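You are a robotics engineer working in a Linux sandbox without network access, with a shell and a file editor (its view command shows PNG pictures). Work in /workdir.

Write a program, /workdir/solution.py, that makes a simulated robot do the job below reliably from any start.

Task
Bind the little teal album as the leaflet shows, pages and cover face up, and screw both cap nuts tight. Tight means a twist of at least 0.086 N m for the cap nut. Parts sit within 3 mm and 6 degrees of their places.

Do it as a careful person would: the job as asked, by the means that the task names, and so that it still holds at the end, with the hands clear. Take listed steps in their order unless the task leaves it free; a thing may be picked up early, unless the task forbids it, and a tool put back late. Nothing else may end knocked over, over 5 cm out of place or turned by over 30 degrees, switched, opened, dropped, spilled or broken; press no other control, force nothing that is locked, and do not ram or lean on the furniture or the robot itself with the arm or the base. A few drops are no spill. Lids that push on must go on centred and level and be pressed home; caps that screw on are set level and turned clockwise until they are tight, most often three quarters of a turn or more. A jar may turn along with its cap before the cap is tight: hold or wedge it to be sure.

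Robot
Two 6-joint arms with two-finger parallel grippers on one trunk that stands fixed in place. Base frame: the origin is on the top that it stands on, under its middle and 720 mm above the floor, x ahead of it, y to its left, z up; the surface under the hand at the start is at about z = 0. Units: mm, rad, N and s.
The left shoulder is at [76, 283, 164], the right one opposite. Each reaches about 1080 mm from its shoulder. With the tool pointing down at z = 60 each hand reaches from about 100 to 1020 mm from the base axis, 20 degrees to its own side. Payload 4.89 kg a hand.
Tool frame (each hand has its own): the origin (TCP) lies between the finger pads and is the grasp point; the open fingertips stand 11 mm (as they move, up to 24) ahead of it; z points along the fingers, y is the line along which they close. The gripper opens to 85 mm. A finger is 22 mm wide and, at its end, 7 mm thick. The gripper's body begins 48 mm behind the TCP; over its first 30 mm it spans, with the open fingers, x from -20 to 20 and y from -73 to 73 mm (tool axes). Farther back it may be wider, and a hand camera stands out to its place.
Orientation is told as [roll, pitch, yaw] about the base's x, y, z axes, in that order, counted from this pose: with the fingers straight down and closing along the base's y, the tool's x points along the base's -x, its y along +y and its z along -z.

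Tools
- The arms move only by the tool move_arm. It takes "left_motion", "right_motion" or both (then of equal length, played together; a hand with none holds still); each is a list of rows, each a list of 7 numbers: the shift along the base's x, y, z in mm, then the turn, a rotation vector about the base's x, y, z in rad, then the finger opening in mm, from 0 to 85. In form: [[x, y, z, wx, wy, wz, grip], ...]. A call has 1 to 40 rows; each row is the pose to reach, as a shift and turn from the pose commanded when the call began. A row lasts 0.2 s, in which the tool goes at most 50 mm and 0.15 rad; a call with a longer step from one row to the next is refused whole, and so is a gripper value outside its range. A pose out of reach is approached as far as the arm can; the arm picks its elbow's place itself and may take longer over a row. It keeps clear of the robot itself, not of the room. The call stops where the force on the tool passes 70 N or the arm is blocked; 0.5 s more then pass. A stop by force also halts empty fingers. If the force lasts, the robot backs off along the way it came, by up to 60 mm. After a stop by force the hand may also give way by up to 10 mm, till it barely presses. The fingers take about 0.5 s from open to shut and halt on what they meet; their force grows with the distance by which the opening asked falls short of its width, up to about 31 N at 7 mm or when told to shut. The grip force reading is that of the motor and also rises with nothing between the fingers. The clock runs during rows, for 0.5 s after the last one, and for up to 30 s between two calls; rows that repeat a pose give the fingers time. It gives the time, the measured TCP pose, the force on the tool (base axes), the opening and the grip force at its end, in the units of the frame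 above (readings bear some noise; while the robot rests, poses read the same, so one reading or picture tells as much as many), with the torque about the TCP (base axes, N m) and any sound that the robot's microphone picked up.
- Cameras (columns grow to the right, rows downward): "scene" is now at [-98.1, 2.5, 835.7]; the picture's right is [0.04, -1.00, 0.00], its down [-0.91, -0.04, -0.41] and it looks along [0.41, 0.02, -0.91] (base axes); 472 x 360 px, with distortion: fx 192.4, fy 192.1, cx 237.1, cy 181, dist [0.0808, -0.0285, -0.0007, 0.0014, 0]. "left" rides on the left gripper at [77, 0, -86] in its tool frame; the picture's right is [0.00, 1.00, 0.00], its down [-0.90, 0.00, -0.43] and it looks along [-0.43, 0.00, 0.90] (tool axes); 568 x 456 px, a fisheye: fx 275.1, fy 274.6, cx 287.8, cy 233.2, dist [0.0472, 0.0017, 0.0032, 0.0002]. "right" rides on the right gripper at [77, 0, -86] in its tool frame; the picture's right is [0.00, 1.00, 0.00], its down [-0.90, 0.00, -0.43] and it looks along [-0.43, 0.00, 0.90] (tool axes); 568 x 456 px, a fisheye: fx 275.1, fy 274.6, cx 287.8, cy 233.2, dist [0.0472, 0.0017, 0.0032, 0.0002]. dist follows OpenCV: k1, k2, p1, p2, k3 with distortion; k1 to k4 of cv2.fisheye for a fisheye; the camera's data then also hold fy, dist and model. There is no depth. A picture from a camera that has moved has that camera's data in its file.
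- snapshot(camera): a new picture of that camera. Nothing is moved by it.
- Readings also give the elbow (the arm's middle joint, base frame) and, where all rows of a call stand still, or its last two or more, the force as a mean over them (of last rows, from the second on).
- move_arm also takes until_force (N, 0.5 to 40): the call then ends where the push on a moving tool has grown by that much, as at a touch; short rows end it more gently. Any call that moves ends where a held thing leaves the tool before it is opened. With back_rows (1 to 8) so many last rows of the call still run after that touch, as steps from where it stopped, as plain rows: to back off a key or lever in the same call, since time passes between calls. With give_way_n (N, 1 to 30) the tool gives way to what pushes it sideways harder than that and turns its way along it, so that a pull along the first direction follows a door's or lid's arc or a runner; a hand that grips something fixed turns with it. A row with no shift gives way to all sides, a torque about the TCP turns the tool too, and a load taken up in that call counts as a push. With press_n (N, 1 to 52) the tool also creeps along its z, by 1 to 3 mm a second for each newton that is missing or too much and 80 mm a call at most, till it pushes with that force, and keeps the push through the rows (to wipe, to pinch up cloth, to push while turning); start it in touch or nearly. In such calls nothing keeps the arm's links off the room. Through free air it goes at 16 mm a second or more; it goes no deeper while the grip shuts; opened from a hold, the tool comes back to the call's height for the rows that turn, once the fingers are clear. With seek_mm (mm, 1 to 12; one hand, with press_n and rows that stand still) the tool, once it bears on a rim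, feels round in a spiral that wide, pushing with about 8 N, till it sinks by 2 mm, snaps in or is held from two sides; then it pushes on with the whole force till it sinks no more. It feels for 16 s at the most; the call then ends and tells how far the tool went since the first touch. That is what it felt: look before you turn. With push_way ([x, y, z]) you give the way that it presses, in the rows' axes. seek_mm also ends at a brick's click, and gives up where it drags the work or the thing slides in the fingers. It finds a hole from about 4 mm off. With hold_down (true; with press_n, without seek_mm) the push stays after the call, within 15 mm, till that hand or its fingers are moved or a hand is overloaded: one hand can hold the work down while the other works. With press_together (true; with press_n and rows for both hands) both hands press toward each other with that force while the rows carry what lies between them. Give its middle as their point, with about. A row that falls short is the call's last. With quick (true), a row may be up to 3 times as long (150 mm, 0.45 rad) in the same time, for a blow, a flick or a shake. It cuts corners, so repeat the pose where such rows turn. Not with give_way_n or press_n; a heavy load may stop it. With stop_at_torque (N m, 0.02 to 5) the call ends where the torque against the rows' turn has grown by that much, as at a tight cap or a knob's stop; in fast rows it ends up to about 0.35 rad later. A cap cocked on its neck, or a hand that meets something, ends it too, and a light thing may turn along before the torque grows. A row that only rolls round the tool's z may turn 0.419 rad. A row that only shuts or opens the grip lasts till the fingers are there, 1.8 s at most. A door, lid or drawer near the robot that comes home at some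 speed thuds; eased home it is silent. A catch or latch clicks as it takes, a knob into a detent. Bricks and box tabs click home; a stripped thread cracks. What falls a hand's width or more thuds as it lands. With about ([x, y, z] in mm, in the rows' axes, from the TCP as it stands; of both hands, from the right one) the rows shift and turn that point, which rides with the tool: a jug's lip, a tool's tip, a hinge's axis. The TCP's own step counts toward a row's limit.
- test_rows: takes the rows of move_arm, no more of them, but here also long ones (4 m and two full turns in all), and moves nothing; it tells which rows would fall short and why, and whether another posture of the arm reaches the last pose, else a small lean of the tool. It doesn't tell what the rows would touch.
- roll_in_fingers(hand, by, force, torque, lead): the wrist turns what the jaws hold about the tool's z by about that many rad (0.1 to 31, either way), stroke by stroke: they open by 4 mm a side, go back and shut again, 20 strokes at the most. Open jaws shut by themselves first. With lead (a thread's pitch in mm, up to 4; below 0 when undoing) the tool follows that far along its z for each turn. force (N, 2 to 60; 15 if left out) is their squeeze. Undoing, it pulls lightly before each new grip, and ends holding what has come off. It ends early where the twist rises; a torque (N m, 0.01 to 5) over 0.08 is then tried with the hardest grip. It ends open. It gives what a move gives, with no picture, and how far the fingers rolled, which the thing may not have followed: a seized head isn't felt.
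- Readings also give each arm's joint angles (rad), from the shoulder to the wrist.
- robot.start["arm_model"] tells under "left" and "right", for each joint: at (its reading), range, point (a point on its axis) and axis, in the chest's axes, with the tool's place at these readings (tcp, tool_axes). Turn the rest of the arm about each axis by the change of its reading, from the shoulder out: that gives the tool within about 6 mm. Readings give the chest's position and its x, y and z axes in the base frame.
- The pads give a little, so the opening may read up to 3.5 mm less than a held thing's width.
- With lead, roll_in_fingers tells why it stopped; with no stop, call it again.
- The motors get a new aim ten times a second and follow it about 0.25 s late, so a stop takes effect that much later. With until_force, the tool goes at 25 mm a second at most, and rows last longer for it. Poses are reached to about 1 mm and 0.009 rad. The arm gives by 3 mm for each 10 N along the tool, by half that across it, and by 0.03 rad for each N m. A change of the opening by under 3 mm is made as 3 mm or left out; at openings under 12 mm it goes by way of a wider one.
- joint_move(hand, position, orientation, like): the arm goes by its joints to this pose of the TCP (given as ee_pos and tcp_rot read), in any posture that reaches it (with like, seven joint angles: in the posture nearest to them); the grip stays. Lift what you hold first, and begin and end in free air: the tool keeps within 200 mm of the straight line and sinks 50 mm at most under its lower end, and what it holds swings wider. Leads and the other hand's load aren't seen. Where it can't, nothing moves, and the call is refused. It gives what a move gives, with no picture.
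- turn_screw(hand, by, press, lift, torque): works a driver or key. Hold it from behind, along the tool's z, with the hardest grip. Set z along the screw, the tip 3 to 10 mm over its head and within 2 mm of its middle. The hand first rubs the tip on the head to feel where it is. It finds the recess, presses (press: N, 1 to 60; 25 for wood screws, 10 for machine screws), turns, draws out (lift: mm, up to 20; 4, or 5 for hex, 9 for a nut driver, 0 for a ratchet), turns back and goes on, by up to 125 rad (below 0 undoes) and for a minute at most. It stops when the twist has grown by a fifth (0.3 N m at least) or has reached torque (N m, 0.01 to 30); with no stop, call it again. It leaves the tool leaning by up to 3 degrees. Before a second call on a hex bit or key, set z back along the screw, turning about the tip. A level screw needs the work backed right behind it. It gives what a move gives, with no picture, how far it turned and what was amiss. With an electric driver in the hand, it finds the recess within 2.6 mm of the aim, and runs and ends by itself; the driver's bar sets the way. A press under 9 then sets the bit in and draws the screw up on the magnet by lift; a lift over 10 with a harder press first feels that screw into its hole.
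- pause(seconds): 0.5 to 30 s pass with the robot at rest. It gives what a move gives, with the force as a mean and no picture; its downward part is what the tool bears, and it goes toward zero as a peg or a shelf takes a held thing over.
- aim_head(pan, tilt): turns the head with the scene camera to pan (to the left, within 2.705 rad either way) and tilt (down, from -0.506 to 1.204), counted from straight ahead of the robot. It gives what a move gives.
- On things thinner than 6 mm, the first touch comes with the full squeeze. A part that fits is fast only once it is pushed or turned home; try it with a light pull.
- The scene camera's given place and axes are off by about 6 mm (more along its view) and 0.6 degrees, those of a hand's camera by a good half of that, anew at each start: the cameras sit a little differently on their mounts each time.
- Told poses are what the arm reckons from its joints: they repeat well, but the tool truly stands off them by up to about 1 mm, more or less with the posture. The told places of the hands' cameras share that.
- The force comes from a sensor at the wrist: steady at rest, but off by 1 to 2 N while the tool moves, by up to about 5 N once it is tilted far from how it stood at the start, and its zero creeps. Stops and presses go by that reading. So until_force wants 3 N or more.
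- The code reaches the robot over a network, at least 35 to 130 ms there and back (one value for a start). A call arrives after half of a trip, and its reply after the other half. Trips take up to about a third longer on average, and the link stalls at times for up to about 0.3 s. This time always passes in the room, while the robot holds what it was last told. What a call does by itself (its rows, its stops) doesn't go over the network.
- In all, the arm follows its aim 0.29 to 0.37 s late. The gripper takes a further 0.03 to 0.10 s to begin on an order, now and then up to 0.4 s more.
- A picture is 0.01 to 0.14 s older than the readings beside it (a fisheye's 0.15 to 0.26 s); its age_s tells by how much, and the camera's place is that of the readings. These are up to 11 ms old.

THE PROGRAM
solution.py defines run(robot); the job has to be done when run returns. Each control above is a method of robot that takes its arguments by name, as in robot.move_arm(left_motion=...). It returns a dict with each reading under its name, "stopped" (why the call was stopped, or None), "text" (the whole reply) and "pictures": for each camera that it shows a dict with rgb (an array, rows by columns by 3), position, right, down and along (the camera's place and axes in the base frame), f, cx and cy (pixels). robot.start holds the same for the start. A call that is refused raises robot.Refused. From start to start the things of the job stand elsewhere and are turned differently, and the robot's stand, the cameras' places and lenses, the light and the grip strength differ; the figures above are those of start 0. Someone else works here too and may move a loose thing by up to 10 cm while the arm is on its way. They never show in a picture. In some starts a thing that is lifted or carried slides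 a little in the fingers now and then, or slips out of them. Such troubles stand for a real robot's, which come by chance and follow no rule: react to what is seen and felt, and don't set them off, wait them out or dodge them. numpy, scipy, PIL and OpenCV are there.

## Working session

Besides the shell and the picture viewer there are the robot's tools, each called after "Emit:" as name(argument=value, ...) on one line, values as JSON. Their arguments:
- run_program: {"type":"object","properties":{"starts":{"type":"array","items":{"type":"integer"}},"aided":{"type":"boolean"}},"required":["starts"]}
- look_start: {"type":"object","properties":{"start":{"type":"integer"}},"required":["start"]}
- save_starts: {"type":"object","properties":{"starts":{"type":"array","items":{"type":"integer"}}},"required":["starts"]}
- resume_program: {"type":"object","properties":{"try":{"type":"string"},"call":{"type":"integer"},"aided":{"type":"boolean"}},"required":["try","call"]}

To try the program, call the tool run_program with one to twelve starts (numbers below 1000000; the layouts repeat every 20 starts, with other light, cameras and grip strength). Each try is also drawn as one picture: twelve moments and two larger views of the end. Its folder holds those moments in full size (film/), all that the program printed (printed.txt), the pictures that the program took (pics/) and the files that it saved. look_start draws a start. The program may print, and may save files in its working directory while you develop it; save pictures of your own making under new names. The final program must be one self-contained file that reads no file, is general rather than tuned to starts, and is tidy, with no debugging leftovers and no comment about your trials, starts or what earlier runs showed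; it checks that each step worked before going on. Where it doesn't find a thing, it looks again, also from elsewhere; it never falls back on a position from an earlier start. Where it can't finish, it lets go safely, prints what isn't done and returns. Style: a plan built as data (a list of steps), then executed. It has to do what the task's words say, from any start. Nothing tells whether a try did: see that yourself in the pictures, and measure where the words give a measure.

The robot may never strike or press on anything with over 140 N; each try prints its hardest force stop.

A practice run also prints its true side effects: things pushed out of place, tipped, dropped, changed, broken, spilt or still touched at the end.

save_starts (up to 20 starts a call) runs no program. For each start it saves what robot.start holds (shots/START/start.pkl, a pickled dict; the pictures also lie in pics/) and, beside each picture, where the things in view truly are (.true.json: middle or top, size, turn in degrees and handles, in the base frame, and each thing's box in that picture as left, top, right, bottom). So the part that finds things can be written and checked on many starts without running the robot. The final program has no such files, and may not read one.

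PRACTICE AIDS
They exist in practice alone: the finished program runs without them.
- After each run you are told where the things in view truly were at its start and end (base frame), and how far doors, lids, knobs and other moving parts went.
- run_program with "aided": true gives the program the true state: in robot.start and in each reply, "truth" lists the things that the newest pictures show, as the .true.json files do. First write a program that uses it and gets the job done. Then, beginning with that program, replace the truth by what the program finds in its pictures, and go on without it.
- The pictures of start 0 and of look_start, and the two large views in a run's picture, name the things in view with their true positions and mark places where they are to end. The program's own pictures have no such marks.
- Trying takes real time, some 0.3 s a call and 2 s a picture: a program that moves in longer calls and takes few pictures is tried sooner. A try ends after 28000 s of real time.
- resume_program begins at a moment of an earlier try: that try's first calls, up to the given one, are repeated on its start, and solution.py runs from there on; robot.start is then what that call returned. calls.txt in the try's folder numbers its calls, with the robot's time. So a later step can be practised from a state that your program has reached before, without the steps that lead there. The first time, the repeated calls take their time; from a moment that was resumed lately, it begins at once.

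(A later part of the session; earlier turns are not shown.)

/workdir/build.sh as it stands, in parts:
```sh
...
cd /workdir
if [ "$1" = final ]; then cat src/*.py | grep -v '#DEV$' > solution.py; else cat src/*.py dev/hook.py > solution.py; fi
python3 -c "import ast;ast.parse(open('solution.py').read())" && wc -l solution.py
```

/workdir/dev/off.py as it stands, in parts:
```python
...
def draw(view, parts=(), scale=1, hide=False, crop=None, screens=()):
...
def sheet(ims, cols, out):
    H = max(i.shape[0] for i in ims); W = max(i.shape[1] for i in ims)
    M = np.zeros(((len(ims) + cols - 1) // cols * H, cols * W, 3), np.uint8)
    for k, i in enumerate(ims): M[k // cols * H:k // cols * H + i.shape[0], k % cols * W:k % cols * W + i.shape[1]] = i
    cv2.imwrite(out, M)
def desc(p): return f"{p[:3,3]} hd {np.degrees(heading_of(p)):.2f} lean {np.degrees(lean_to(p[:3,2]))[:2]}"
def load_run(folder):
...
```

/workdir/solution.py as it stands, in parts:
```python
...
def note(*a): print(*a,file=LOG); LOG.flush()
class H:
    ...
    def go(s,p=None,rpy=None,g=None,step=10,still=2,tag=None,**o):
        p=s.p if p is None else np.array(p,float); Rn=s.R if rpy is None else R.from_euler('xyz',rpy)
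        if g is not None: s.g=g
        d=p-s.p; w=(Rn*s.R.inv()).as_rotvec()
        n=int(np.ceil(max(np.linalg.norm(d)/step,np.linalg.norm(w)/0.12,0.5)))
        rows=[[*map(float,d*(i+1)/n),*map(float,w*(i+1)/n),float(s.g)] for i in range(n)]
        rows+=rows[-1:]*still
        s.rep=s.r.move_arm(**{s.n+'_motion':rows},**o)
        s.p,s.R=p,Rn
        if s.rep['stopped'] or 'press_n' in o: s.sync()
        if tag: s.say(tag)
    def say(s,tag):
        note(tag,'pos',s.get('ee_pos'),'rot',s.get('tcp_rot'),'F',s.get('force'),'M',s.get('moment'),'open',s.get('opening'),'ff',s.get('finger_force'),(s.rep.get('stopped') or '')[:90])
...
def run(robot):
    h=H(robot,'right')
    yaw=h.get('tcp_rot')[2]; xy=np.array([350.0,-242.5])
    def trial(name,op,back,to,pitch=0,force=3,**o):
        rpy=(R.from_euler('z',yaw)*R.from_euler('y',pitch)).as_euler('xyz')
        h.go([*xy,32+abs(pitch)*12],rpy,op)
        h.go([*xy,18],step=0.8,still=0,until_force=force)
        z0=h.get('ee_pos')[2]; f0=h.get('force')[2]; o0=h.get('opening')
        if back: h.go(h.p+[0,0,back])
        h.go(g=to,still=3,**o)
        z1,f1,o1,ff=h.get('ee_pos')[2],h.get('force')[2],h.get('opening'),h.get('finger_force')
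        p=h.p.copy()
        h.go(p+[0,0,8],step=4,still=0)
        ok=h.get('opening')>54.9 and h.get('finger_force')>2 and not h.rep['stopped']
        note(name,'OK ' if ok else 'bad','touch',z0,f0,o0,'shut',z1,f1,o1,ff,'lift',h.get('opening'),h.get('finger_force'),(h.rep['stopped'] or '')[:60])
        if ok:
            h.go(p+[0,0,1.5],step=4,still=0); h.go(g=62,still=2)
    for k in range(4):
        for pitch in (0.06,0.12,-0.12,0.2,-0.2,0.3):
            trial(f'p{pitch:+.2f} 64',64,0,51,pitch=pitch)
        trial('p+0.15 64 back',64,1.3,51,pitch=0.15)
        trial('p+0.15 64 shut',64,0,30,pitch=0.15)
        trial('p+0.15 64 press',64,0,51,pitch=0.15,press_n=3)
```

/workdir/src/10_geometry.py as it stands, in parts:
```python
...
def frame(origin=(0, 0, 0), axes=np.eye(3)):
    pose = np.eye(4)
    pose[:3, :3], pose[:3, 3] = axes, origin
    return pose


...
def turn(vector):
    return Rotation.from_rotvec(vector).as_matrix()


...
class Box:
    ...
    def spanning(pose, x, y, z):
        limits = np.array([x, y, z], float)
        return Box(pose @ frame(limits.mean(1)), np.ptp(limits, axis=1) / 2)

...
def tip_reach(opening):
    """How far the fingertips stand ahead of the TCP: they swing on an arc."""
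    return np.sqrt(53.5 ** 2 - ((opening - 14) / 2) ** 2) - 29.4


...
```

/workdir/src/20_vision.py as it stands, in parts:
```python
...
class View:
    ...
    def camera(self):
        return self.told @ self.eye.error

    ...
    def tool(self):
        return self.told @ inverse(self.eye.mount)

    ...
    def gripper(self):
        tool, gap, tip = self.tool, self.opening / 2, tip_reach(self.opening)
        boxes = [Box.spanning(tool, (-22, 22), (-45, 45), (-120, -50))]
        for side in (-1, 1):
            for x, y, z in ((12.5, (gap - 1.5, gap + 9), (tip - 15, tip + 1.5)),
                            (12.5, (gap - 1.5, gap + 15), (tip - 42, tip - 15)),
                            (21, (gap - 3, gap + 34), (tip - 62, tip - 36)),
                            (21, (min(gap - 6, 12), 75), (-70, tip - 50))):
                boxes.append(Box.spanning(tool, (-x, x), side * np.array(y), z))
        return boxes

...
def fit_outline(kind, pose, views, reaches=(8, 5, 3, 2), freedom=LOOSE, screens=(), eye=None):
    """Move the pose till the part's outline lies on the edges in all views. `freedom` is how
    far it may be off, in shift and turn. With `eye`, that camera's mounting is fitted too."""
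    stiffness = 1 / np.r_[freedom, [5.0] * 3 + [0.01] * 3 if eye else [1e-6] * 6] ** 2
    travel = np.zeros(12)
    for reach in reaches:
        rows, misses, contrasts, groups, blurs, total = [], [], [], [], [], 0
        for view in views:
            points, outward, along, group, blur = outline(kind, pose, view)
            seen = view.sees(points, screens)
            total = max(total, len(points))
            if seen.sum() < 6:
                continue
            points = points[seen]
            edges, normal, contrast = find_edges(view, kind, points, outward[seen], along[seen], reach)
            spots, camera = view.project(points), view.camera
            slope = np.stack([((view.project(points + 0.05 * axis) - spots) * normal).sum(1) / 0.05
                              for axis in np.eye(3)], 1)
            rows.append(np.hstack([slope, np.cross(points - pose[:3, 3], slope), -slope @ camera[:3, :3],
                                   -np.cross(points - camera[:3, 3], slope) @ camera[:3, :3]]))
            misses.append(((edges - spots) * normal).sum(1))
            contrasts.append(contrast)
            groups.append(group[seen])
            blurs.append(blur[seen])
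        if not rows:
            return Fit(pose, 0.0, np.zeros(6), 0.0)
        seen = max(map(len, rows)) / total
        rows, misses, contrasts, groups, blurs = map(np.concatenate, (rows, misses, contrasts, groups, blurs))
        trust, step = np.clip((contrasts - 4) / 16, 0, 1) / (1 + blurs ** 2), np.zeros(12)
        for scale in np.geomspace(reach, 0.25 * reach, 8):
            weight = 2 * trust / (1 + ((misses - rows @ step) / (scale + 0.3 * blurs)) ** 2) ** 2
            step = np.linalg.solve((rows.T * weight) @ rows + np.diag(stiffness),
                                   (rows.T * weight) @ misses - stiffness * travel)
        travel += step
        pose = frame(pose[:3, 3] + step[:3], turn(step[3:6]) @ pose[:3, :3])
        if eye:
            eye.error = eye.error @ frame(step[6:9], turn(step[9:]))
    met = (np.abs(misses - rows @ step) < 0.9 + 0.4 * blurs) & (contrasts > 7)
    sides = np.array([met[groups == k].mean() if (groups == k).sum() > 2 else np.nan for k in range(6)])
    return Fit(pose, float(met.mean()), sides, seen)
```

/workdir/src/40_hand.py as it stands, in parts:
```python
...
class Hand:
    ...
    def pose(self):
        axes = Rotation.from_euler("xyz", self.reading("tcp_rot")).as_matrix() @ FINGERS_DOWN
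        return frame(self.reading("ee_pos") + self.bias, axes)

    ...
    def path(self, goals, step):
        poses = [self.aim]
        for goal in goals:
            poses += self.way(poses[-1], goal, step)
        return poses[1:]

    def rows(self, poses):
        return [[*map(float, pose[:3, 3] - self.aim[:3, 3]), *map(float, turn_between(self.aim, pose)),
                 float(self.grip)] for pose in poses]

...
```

```bash
cd /workdir; sort -s -k1,3 runs/017_start10/log.txt | cut -c1-110
```

```text
p+0.06 64 bad touch 24.7 1.2 64.4 shut 30.5 0.0 50.7 0.0 lift 50.7 0.0 
p+0.06 64 bad touch 25.4 3.4 61.4 shut 29.6 4.6 48.5 0.6 lift 51.1 0.1 
p+0.06 64 bad touch 24.7 0.8 65.1 shut 28.4 3.0 51.4 0.1 lift 51.4 0.1 
p+0.06 64 bad touch 24.6 1.3 65.1 shut 29.3 15.1 50.0 5.2 lift 52.2 0.0 stopped in row 2 (right hand): the hel
p+0.12 64 OK  touch 25.4 1.3 64.0 shut 27.4 7.4 55.5 20.8 lift 55.5 20.2 
p+0.12 64 OK  touch 25.5 1.1 64.4 shut 27.5 8.0 55.5 20.4 lift 55.5 20.0 
p+0.12 64 OK  touch 25.5 1.5 64.4 shut 27.1 9.9 55.5 19.9 lift 55.5 18.6 
p+0.12 64 OK  touch 25.3 1.5 64.0 shut 27.5 7.5 55.5 21.2 lift 55.5 20.3 
p+0.15 64 back OK  touch 25.5 0.9 65.1 shut 27.7 4.1 55.5 19.9 lift 55.5 20.3 
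p+0.15 64 back OK  touch 27.3 10.6 55.5 shut 27.7 7.4 55.5 20.1 lift 55.5 20.4 
p+0.15 64 back OK  touch 26.0 1.0 62.5 shut 28.0 3.2 55.5 19.9 lift 55.5 19.5 
p+0.15 64 back OK  touch 25.9 2.0 62.5 shut 27.9 2.8 55.5 20.6 lift 55.5 20.8 
p+0.15 64 press OK  touch 25.3 0.6 65.1 shut 27.5 3.9 55.5 19.9 lift 55.5 19.2 
p+0.15 64 press OK  touch 25.4 0.5 64.8 shut 27.9 1.2 55.5 20.0 lift 55.5 20.7 
p+0.15 64 press OK  touch 25.3 1.7 65.5 shut 27.8 4.6 55.5 19.6 lift 55.5 19.5 
p+0.15 64 press OK  touch 25.5 1.9 64.8 shut 27.7 4.8 55.5 20.1 lift 55.5 20.3 
p+0.15 64 shut OK  touch 25.2 1.0 65.1 shut 27.6 6.6 55.5 41.8 lift 55.5 42.3 
p+0.15 64 shut OK  touch 26.2 3.3 60.7 shut 27.8 7.8 55.5 39.2 lift 55.5 38.6 
p+0.15 64 shut OK  touch 26.2 4.5 61.0 shut 27.8 11.0 55.5 41.4 lift 55.5 42.4 
p+0.15 64 shut OK  touch 26.3 3.6 61.4 shut 27.8 11.3 55.5 38.7 lift 55.5 38.6 
p+0.20 64 OK  touch 27.9 5.4 55.5 shut 28.0 7.7 55.5 20.9 lift 55.5 20.3 
p+0.20 64 OK  touch 25.6 1.3 65.5 shut 28.0 7.9 55.5 19.5 lift 55.1 18.4 
p+0.20 64 OK  touch 27.1 1.3 65.1 shut 28.0 8.1 55.5 20.6 lift 55.5 19.8 
p+0.20 64 bad touch 26.7 0.7 62.9 shut 28.1 6.4 55.5 19.4 lift 51.4 0.2 stopped in row 3 (right hand): the hel
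p+0.30 64 OK  touch 26.4 4.1 64.4 shut 28.6 9.5 55.5 21.4 lift 55.5 21.0 
p+0.30 64 OK  touch 27.1 3.5 61.0 shut 28.5 5.9 55.5 20.4 lift 55.5 20.6 
p+0.30 64 OK  touch 27.1 1.5 62.5 shut 28.4 6.8 55.5 20.2 lift 55.5 20.0 
p+0.30 64 OK  touch 27.0 4.1 61.0 shut 28.5 6.8 55.5 20.5 lift 55.5 19.9 
p-0.12 64 OK  touch 25.0 0.3 65.5 shut 27.4 7.9 55.5 20.2 lift 55.5 19.5 
p-0.12 64 OK  touch 25.7 1.4 62.9 shut 27.5 7.6 55.5 18.9 lift 55.5 19.2 
p-0.12 64 OK  touch 24.8 0.7 65.5 shut 27.5 8.9 55.5 20.3 lift 55.5 20.1 
p-0.12 64 OK  touch 26.8 0.8 62.5 shut 27.4 12.6 55.5 20.5 lift 55.5 19.3 
p-0.20 64 OK  touch 25.8 0.4 64.4 shut 28.4 -0.6 55.5 20.2 lift 55.5 19.8 
p-0.20 64 OK  touch 26.4 1.2 62.5 shut 28.5 0.5 55.5 18.3 lift 55.5 18.4 
p-0.20 64 OK  touch 25.8 1.4 64.0 shut 28.1 14.0 55.5 20.2 lift 55.5 20.0 
p-0.20 64 OK  touch 25.7 1.8 65.1 shut 28.1 9.3 55.5 19.5 lift 55.5 19.1 
```

```bash
cd /workdir; cut -c1-100 runs/017_start10/log.txt | sed -n '8,22p'; grep -v 'move_arm$' runs/017_start10/calls.txt | tail -5; cat runs/017_start10/printed.txt | head; python3 - <<'EOF'
import re
L=[l.split() for l in open('/workdir/runs/017_start10/calls.txt')]
t=[float(l[1]) for l in L]
print([round(b-a,1) for a,b in zip(t[45:],t[46:])])
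EOF
```

```text
p+0.15 64 shut OK  touch 25.2 1.0 65.1 shut 27.6 6.6 55.5 41.8 lift 55.5 42.3 
p+0.15 64 press OK  touch 25.3 0.6 65.1 shut 27.5 3.9 55.5 19.9 lift 55.5 19.2 
p+0.06 64 bad touch 25.4 3.4 61.4 shut 29.6 4.6 48.5 0.6 lift 51.1 0.1 
p+0.12 64 OK  touch 25.5 1.1 64.4 shut 27.5 8.0 55.5 20.4 lift 55.5 20.0 
p-0.12 64 OK  touch 25.7 1.4 62.9 shut 27.5 7.6 55.5 18.9 lift 55.5 19.2 
p+0.20 64 OK  touch 27.9 5.4 55.5 shut 28.0 7.7 55.5 20.9 lift 55.5 20.3 
p-0.20 64 OK  touch 26.4 1.2 62.5 shut 28.5 0.5 55.5 18.3 lift 55.5 18.4 
p+0.30 64 OK  touch 27.1 3.5 61.0 shut 28.5 5.9 55.5 20.4 lift 55.5 20.6 
p+0.15 64 back OK  touch 27.3 10.6 55.5 shut 27.7 7.4 55.5 20.1 lift 55.5 20.4 
p+0.15 64 shut OK  touch 26.2 3.3 60.7 shut 27.8 7.8 55.5 39.2 lift 55.5 38.6 
p+0.15 64 press OK  touch 25.4 0.5 64.8 shut 27.9 1.2 55.5 20.0 lift 55.5 20.7 
p+0.06 64 bad touch 24.7 0.8 65.1 shut 28.4 3.0 51.4 0.1 lift 51.4 0.1 
p+0.12 64 OK  touch 25.5 1.5 64.4 shut 27.1 9.9 55.5 19.9 lift 55.5 18.6 
p-0.12 64 OK  touch 24.8 0.7 65.5 shut 27.5 8.9 55.5 20.3 lift 55.5 20.1 
p+0.20 64 OK  touch 25.6 1.3 65.5 shut 28.0 7.9 55.5 19.5 lift 55.1 18.4 
32 60.2 s snapshot
35 67.2 s snapshot
37 68.9 s snapshot
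43 96.8 s snapshot
46 100.2 s snapshot
[1.7, 3.1, 1.5, 1.0, 1.3, 3.4, 1.7, 1.0, 1.1, 1.5, 1.6, 3.2, 1.7, 1.1, 1.0, 1.5, 1.7, 3.0, 1.7, 1.5, 1.9, 3.4, 1.6, 1.0, 1.1, 1.5, 2.0, 3.4, 1.8, 1.1, 1.1, 1.4, 1.5, 3.4, 1.2, 1.7, 1.1, 1.0, 1.5, 1.2, 3.1, 1.7, 1.2, 1.1, 1.4, 1.3, 3.2, 1.7, 1.1, 1.0, 1.5, 1.3, 3.0, 2.3, 1.7, 1.3, 2.6, 1.7, 1.1, 1.1, 1.4, 1.7, 3.2, 1.8, 1.3, 1.1, 1.4, 1.7, 3.3, 1.7, 1.0, 1.1, 1.5, 1.8, 2.6, 1.6, 1.1, 1.1, 1.4, 2.1, 3.4, 1.7, 1.0, 1.1, 1.9, 1.5, 2.9, 0.8, 1.7, 1.1, 1.0, 1.5, 1.2, 3.5, 1.8, 1.3, 1.1, 1.8, 1.3, 2.9, 1.7, 1.1, 1.0, 1.5, 1.3, 2.9, 2.2, 1.0, 1.3, 2.9, 1.7, 1.1, 1.0, 1.5, 1.5, 3.2, 1.6, 1.1, 1.9, 2.8, 1.7, 3.2, 1.6, 1.1, 1.1, 1.4, 1.9, 3.3, 1.5, 1.1, 1.0, 1.5, 2.0, 3.3, 1.7, 1.0, 1.1, 1.4, 1.5, 3.1, 1.3, 1.6, 1.1, 1.1, 1.4, 1.3, 3.2, 1.9, 1.2, 1.1, 1.5, 1.2, 3.2, 1.7, 1.1, 1.0, 1.5, 1.3, 2.9, 2.1, 1.1, 1.2, 3.2, 1.8, 1.1, 1.1, 1.4, 1.5, 3.3, 1.7, 1.0, 1.3, 1.8, 1.7, 3.0, 1.7, 1.1, 1.0, 1.5, 1.9, 2.9, 1.7, 1.3, 1.0, 1.9, 2.1, 3.4, 1.7, 1.1, 1.0, 1.9, 1.5, 2.9, 1.3, 1.6, 1.3, 1.1, 1.4, 1.3, 3.4, 1.8, 1.1, 1.1, 1.4, 1.3, 2.8, 1.9, 1.3, 1.0, 1.3]
```

```bash
cd /workdir; python3 - <<'EOF'
s=open('solution.py').read()
s=s.replace("        if tag: s.say(tag)\n","        if tag or (s.rep['stopped'] and 'until_force' not in o): s.say(tag or f'STOP rows={len(rows)} d={d} g={s.g}'); note(s.rep['stopped'])\n")
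s=s.replace("for k in range(4):","for k in range(2):")
open('solution.py','w').write(s)
EOF
```

```text
(no output)
```

Emit:
resume_program(try="014_start10", call=46)

```text
start 10: the program ran to its end; ended at 280 s after 106 calls; force stops 2, the hardest at 70 N; side effects: none; picture: runs/018_start10/film.png
truly, at the start (base frame, mm): yellow album page middle [340.0, -255.0, 9.0], turned 53.0 degrees; spacer strip middle [210.0, 41.0, 7.0], turned 5.0 degrees; pink album page middle [461.0, 312.0, 8.0], turned 23.0 degrees; spacer strip middle [399.0, -451.0, 17.0], turned -166.0 degrees; cream album page middle [395.0, 105.0, 17.0], turned -91.0 degrees; front cover middle [290.0, -395.0, 18.0], turned -88.0 degrees; cap nut middle [213.0, -165.0, 9.0], turned 152.0 degrees; cap nut middle [397.0, -501.0, 12.0], turned 139.0 degrees; album leaflet middle [570.0, -65.0, 133.0], turned -90.0 degrees; iron heat dial middle [820.0, 45.0, 238.0], turned to 0.0 degrees (shut 0.0, open 270.0); iron middle [820.0, 60.0, 235.0], turned -90.0 degrees; quilt square middle [818.0, -382.0, 160.0], its own corners [[973.0, -210.0, 160.0], [669.0, -227.0, 163.0], [674.0, -534.0, 161.0], [977.0, -518.0, 167.0]], 100% lying open; album project board middle [340.0, -65.0, 8.0], turned -90.0 degrees; back cover middle [300.0, -65.0, 20.0], turned -90.0 degrees; ironing board middle [820.0, -350.0, -281.0], turned -90.0 degrees
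truly, at the end (base frame, mm): yellow album page middle [336.0, -259.0, 9.0], turned 52.0 degrees; spacer strip middle [210.0, 41.0, 7.0], turned 4.0 degrees; pink album page middle [461.0, 312.0, 8.0], turned 24.0 degrees; spacer strip middle [399.0, -452.0, 17.0], turned -167.0 degrees; cream album page middle [395.0, 105.0, 17.0], turned -91.0 degrees; front cover middle [290.0, -395.0, 18.0], turned -88.0 degrees; cap nut middle [213.0, -165.0, 9.0], turned 152.0 degrees; album project board middle [340.0, -65.0, 8.0], turned -90.0 degrees; back cover middle [300.0, -65.0, 20.0], turned -90.0 degrees; album leaflet middle [570.0, -65.0, 133.0], turned -90.0 degrees
truly, parts that move: iron heat dial turns from 0 (shut) to 270 (open) degrees: 0 at the start, 0 to 0 on the way, 0 at the end
```

```bash
cd /workdir; cut -c1-330 runs/018_start10/log.txt
```

```text
STOP rows=4 d=[0. 0. 0.] g=51 pos [351.2, -242.5, 29.9] rot [0.0, 0.052, 0.929] F [-0.4, -1.4, 4.6] M [0.12, 0.11, 0.02] open 48.1 ff 0.1 stopped in row 2 (right hand): the held thing left the tool; the commanded pose is now the
stopped in row 2 (right hand): the held thing left the tool; the commanded pose is now the measured one
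p+0.06 64 bad touch 24.7 1.3 64.4 shut 29.9 4.6 48.1 0.1 lift 50.7 0.0 
p+0.12 64 OK  touch 25.3 1.3 64.0 shut 27.5 5.8 55.5 19.9 lift 55.5 20.2 
STOP rows=4 d=[0. 0. 0.] g=51 pos [349.5, -242.7, 27.5] rot [0.002, -0.117, 0.92] F [-0.6, 0.4, 0.7] M [-0.07, -0.09, 0.01] open 55.5 ff 17.6 stopped in row 4 (right hand): the force on the tool passed its limit at 70 N (the reading
stopped in row 4 (right hand): the force on the tool passed its limit at 70 N (the readings are from after the stop); the commanded pose is now the measured one
p-0.12 64 OK  touch 25.8 0.9 62.9 shut 27.5 0.7 55.5 17.6 lift 55.5 17.9 
p+0.20 64 OK  touch 26.7 3.8 61.4 shut 28.1 7.0 55.5 19.2 lift 55.5 19.0 
p-0.20 64 OK  touch 25.8 1.2 65.1 shut 28.1 14.3 55.5 20.2 lift 55.5 19.6 
p+0.30 64 OK  touch 26.3 0.8 65.5 shut 28.7 7.5 55.5 19.3 lift 55.5 19.6 
p+0.15 64 back OK  touch 25.4 0.3 65.1 shut 27.8 4.1 55.5 20.6 lift 55.5 20.4 
p+0.15 64 shut OK  touch 25.3 5.5 64.4 shut 27.9 8.6 55.5 41.9 lift 55.5 41.4 
p+0.15 64 press OK  touch 26.0 0.3 62.5 shut 27.7 3.1 55.5 20.6 lift 55.5 20.0 
STOP rows=2 d=[0. 0. 8.] g=51 pos [350.0, -242.4, 32.3] rot [0.002, 0.058, 0.922] F [-0.3, -0.5, 0.0] M [0.07, -0.03, -0.01] open 51.4 ff 0.1 stopped in row 2 (right hand): the held thing left the tool; the commanded pose is now the
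stopped in row 2 (right hand): the held thing left the tool; the commanded pose is now the measured one
p+0.06 64 bad touch 25.3 3.8 61.4 shut 29.3 16.2 50.0 6.1 lift 51.4 0.1 stopped in row 2 (right hand): the held thing left the tool;
p+0.12 64 OK  touch 25.1 2.0 64.4 shut 27.4 6.3 55.5 19.7 lift 55.5 18.9 
p-0.12 64 OK  touch 24.9 1.5 65.1 shut 27.5 8.3 55.5 19.5 lift 55.5 19.7 
p+0.20 64 OK  touch 27.8 2.8 55.5 shut 28.0 6.4 55.5 20.4 lift 55.5 20.6 
STOP rows=4 d=[0. 0. 0.] g=51 pos [350.2, -242.7, 28.4] rot [0.0, -0.192, 0.93] F [-0.2, -0.5, 0.7] M [0.03, -0.01, 0.0] open 55.5 ff 19.4 stopped in row 3 (right hand): the force on the tool passed its limit at 70 N (the reading
stopped in row 3 (right hand): the force on the tool passed its limit at 70 N (the readings are from after the stop); the commanded pose is now the measured one
p-0.20 64 OK  touch 26.3 0.6 62.9 shut 28.4 0.7 55.5 19.4 lift 55.5 19.5 
p+0.30 64 OK  touch 27.3 4.1 61.0 shut 28.8 6.7 55.5 19.7 lift 55.5 19.0 
p+0.15 64 back OK  touch 25.9 1.1 62.5 shut 27.8 1.1 55.5 19.5 lift 55.5 19.2 
p+0.15 64 shut OK  touch 26.2 3.7 61.0 shut 27.7 10.9 55.5 40.7 lift 55.5 40.0 
p+0.15 64 press OK  touch 25.7 0.8 62.5 shut 27.5 4.1 55.5 18.4 lift 55.5 18.5 
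```

```bash
cd /workdir; cat > /tmp/a.py <<'EOF'
import sys; sys.path.insert(0,'/workdir/dev')
from off import *
V,_=load_run('/workdir/runs/014_start6')
def held(x,z,pitch=0,flip=0): return frame((0,0,0),FINGERS_DOWN)@frame((x,0,z),turn((0,pitch,0))@turn(UP*flip))
ims=[]
for i,k,h in ((17,YELLOW,held(0.5,-15.4,0,np.pi)),(34,PINK,held(7.4,-15.7,0,np.pi)),(24,SPACER,held(-0.16,-19.18))):
    v=V[i-1]
    ims.append(draw(v,[(k,v.tool@h)],2,hide=True)[100:900,280:880])
sheet(ims,3,'/workdir/m.png')
EOF
python3 /tmp/a.py
```

```text
(no output)
```

View /workdir/m.png

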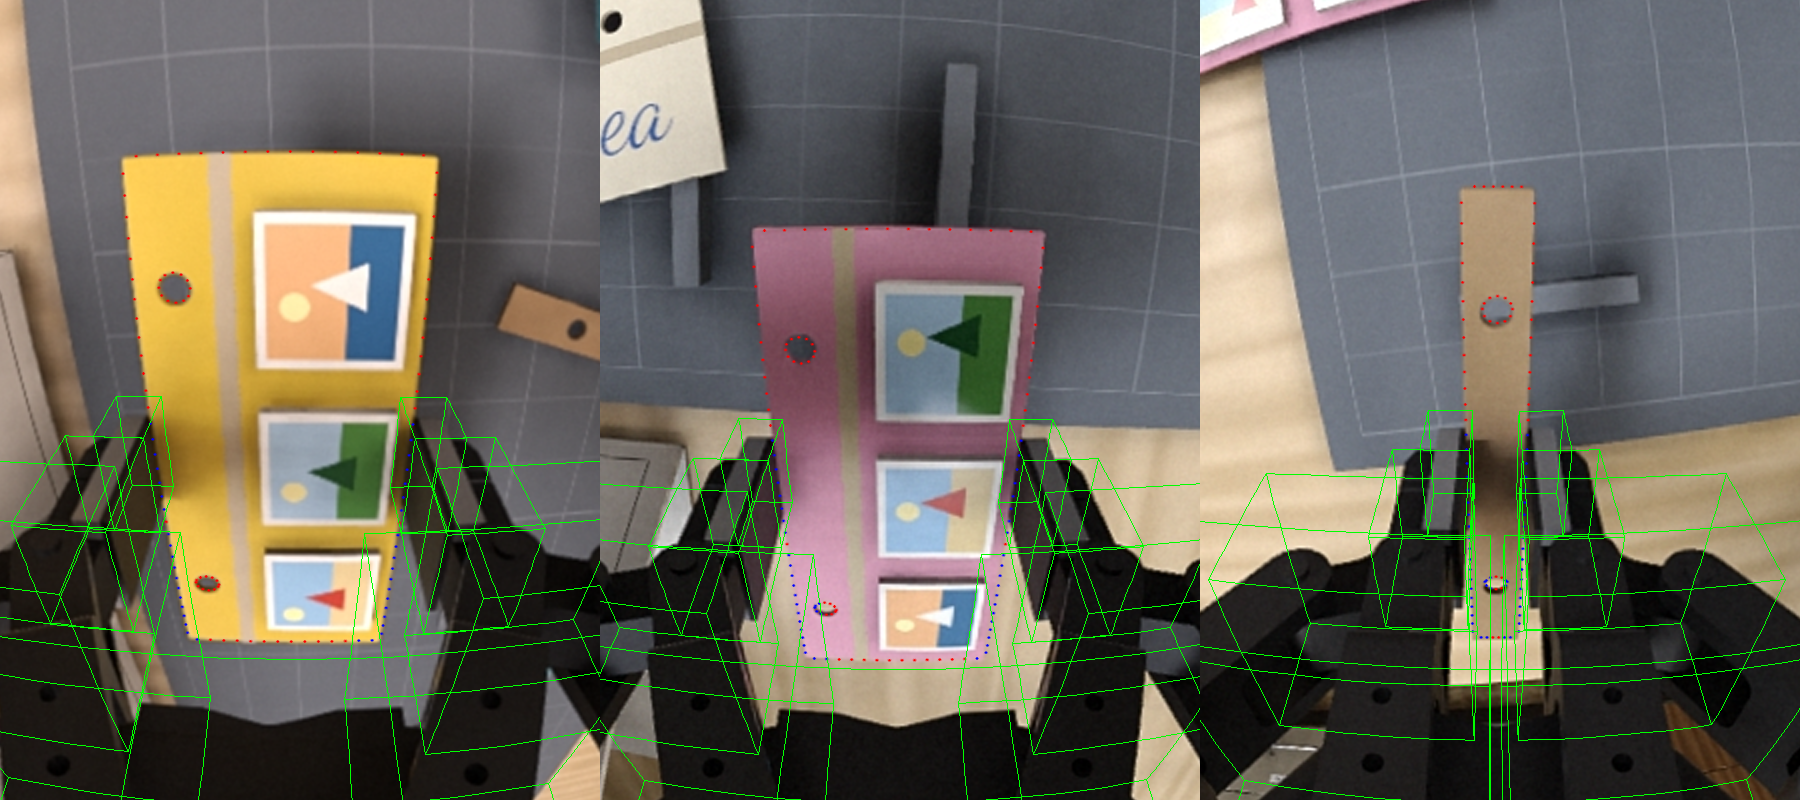

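```bash
cd /workdir; python3 - <<'EOF'
import re
def sub(f,a,b):
    s=open(f).read(); assert s.count(a)==1,(f,a,s.count(a)); open(f,'w').write(s.replace(a,b))
v='src/20_vision.py'
sub(v,'''        tool, gap, tip = self.tool, self.opening / 2, tip_reach(self.opening)
        boxes = [Box.spanning(tool, (-22, 22), (-45, 45), (-120, -50))]
        for side in (-1, 1):
            for x, y, z in ((12.5, (gap - 1.5, gap + 9), (tip - 15, tip + 1.5)),
                            (12.5, (gap - 1.5, gap + 15), (tip - 42, tip - 15)),
                            (21, (gap - 3, gap + 34), (tip - 62, tip - 36)),
                            (21, (min(gap - 6, 12), 75), (-70, tip - 50))):
''','''        tool, gap, tip = self.tool, self.opening / 2 + 0.8, tip_reach(self.opening)
        boxes = [Box.spanning(tool, (-22, 22), (-45, 45), (-120, -54))]
        for side in (-1, 1):
            for x, y, z in ((12.5, (gap, gap + 8), (tip - 15, tip + 1.5)),
                            (12.5, (gap, gap + 14), (tip - 42, tip - 15)),
                            (21, (gap, gap + 33), (tip - 62, tip - 36)),
                            (21, (min(gap, 18), 75), (-70, tip - 50))):
''')
sub(v,'''    far it may be off, in shift and turn. With `eye`, that camera's mounting is fitted too."""
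    stiffness = 1 / np.r_[freedom, [5.0] * 3 + [0.01] * 3 if eye else [1e-6] * 6] ** 2
    travel = np.zeros(12)
''','''    far it may be off, along and about its own axes. With `eye`, that camera's mounting is
    fitted too."""
    stiffness = 1 / np.r_[freedom, [5.0] * 3 + [0.01] * 3 if eye else [1e-6] * 6] ** 2
    travel, axes = np.zeros(12), pose[:3, :3]
''')
sub(v,'''            rows.append(np.hstack([slope, np.cross(points - pose[:3, 3], slope), -slope @ camera[:3, :3],
                                   -np.cross(points - camera[:3, 3], slope) @ camera[:3, :3]]))
''','''            rows.append(np.hstack([slope @ axes, np.cross(points - pose[:3, 3], slope) @ axes, -slope @ camera[:3, :3],
                                   -np.cross(points - camera[:3, 3], slope) @ camera[:3, :3]]))
''')
sub(v,'''        pose = frame(pose[:3, 3] + step[:3], turn(step[3:6]) @ pose[:3, :3])
''','''        pose = frame(pose[:3, 3] + axes @ step[:3], turn(axes @ step[3:6]) @ pose[:3, :3])
''')
EOF
cat > /tmp/a.py <<'EOF'
import sys; sys.path.insert(0,'/workdir/dev')
from off import *
V,_=load_run('/workdir/runs/014_start6')
def held(x,z,pitch=0,flip=0): return frame((0,0,0),FINGERS_DOWN)@frame((x,0,z),turn((0,pitch,0))@turn(UP*flip))
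STEADY=(0.5,0.3,0.4,0.01,0.005,0.008); HELD=(6,0.4,6,0.03,0.2,0.01)
def d(v,p): return desc(inverse(v.tool@frame(axes=FINGERS_DOWN))@p)
for idx,k,h in (((17,18,19),YELLOW,held(0.26,-15.65,0,np.pi)),((24,25,26,27),SPACER,held(-0.16,-19.18)),((34,35,36,40),PINK,held(7.49,-15.92,0,np.pi)),((45,46),SPACER,held(0.33,-21.34))):
  for i in idx:
    v=V[i-1]
    for nm,r,fr in (('steady',(2.5,2),STEADY),('held  ',(3,2,2),HELD),('wide  ',(12,8,5,3,2,2),HELD)):
        f=fit_outline(k,v.tool@h,[v],r,fr)
        print(i,nm,d(v,f.pose),f.sides,round(np.nanmean(f.sides),2))
EOF
python3 /tmp/a.py
```

```text
17 steady [  0.63  -0.06 -15.44] hd 179.96 lean [-0.04 -0.04] [0.81 0.88 0.93 0.93 1.   1.  ] 0.92
17 held   [  0.63  -0.07 -15.42] hd 179.96 lean [ 0.04 -0.04] [0.81 0.88 0.93 0.93 1.   1.  ] 0.92
17 wide   [  0.63  -0.06 -15.41] hd 179.96 lean [ 0.01 -0.05] [0.81 0.88 0.93 0.93 1.   1.  ] 0.92
18 steady [  0.57  -0.06 -15.43] hd 179.96 lean [-0.01 -0.04] [0.78 0.88 0.93 0.93 1.   1.  ] 0.92
18 held   [  0.58  -0.08 -15.38] hd 179.97 lean [ 0.15 -0.05] [0.78 0.88 0.93 0.93 1.   1.  ] 0.92
18 wide   [  0.57  -0.08 -15.37] hd 179.96 lean [ 0.18 -0.04] [0.78 0.88 0.93 0.93 1.   1.  ] 0.92
19 steady [  0.56  -0.09 -15.46] hd 179.94 lean [ 0.15 -0.08] [0.81 0.78 0.86 0.93 0.83 0.5 ] 0.79
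19 held   [  0.56  -0.13 -15.42] hd 179.94 lean [ 0.46 -0.1 ] [0.81 0.78 0.86 0.93 0.83 0.5 ] 0.79
19 wide   [  0.56  -0.13 -15.42] hd 179.94 lean [ 0.45 -0.1 ] [0.81 0.78 0.86 0.93 0.83 0.5 ] 0.79
24 steady [  0.14  -0.13 -18.67] hd 0.04 lean [-0.02 -0.23] [0.72 0.78 1.   1.   1.   0.92] 0.9
24 held   [  0.03  -0.13 -18.38] hd 0.04 lean [-0.12 -0.13] [0.69 0.78 1.   1.   1.   0.83] 0.88
24 wide   [  0.04  -0.13 -18.38] hd 0.04 lean [-0.12 -0.13] [0.69 0.75 1.   1.   1.   0.83] 0.88
25 steady [  0.3   -0.05 -18.75] hd -0.02 lean [-0.02 -0.21] [0.72 0.81 1.   1.   0.92 1.  ] 0.91
25 held   [  0.28  -0.05 -18.68] hd -0.02 lean [-0.14 -0.25] [0.72 0.81 1.   1.   0.92 1.  ] 0.91
25 wide   [  0.28  -0.05 -18.7 ] hd -0.02 lean [-0.15 -0.26] [0.72 0.81 1.   1.   0.92 1.  ] 0.91
26 steady [  0.3   -0.03 -18.79] hd 0.00 lean [-0.02 -0.25] [0.69 0.81 0.83 1.   0.92 1.  ] 0.88
26 held   [  0.32  -0.02 -18.89] hd -0.00 lean [-0.13 -0.45] [0.66 0.81 0.67 1.   1.   1.  ] 0.86
26 wide   [  0.32  -0.03 -18.89] hd -0.00 lean [-0.1  -0.45] [0.66 0.81 0.67 1.   1.   1.  ] 0.86
27 steady [  0.22  -0.03 -18.65] hd -0.04 lean [-0.01 -0.19] [0.84 0.59 1.   1.   0.67 0.75] 0.81
27 held   [ -1.     0.03 -16.53] hd -0.07 lean [0.08 0.87] [0.84 0.69 0.17 1.   0.67 0.83] 0.7
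27 wide   [ -1.82   0.04 -16.05] hd -0.06 lean [-0.06  0.73] [0.84 0.69 1.   1.   0.33 0.83] 0.78
34 steady [  7.02  -0.02 -15.74] hd 179.80 lean [ 0.14 -0.2 ] [0.53 0.62 0.93 1.   1.   0.  ] 0.68
34 held   [  6.98  -0.06 -15.64] hd 179.82 lean [ 0.54 -0.28] [0.5  0.62 1.   1.   1.   0.  ] 0.69
34 wide   [  8.07  -0.77 -19.28] hd -179.27 lean [-0.92 -3.5 ] [0.34 0.65 0.71 0.64 1.   0.  ] 0.56
35 steady [  7.36  -0.12 -15.81] hd 179.76 lean [ 0.05 -0.18] [0.78 0.84 0.93 1.   1.   1.  ] 0.93
35 held   [  7.35  -0.2  -15.74] hd 179.77 lean [ 0.72 -0.35] [0.78 0.84 1.   1.   1.   1.  ] 0.94
35 wide   [  7.35  -0.2  -15.74] hd 179.77 lean [ 0.72 -0.35] [0.78 0.84 1.   1.   1.   1.  ] 0.94
36 steady [  7.38  -0.16 -15.84] hd 179.76 lean [ 0.17 -0.19] [0.78 0.84 0.93 1.   1.   1.  ] 0.93
36 held   [  7.39  -0.24 -15.79] hd 179.77 lean [ 0.82 -0.36] [0.81 0.84 1.   1.   1.   1.  ] 0.94
36 wide   [  7.39  -0.24 -15.79] hd 179.77 lean [ 0.82 -0.36] [0.81 0.84 1.   1.   1.   1.  ] 0.94
40 steady [  7.36  -0.13 -15.84] hd 179.78 lean [ 0.17 -0.21] [0.81 0.84 1.   1.   0.83 0.75] 0.87
40 held   [  7.35  -0.2  -15.8 ] hd 179.79 lean [ 0.75 -0.36] [0.81 0.84 1.   1.   0.83 0.75] 0.87
40 wide   [  7.36  -0.2  -15.82] hd 179.79 lean [ 0.75 -0.37] [0.81 0.84 1.   1.   0.83 0.75] 0.87
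45 steady [  0.39  -0.14 -21.22] hd -0.10 lean [ 0.01 -0.08] [0.56 0.31 0.   1.   0.08 1.  ] 0.49
45 held   [ -0.51  -0.14 -20.38] hd -0.08 lean [ 0.23 -0.01] [0.59 0.31 0.   1.   0.08 1.  ] 0.5
45 wide   [ -0.51  -0.14 -20.39] hd -0.08 lean [ 0.22 -0.01] [0.59 0.31 0.   1.   0.08 1.  ] 0.5
46 steady [ -0.22  -0.21 -21.07] hd -0.04 lean [ 0.   -0.25] [0.81 0.72 1.   1.   0.75 0.83] 0.85
46 held   [ -0.35  -0.21 -21.06] hd -0.03 lean [ 0.18 -0.47] [0.81 0.72 1.   1.   0.67 0.83] 0.84
46 wide   [ -0.35  -0.21 -21.06] hd -0.03 lean [ 0.18 -0.48] [0.81 0.72 1.   1.   0.67 0.83] 0.84
```

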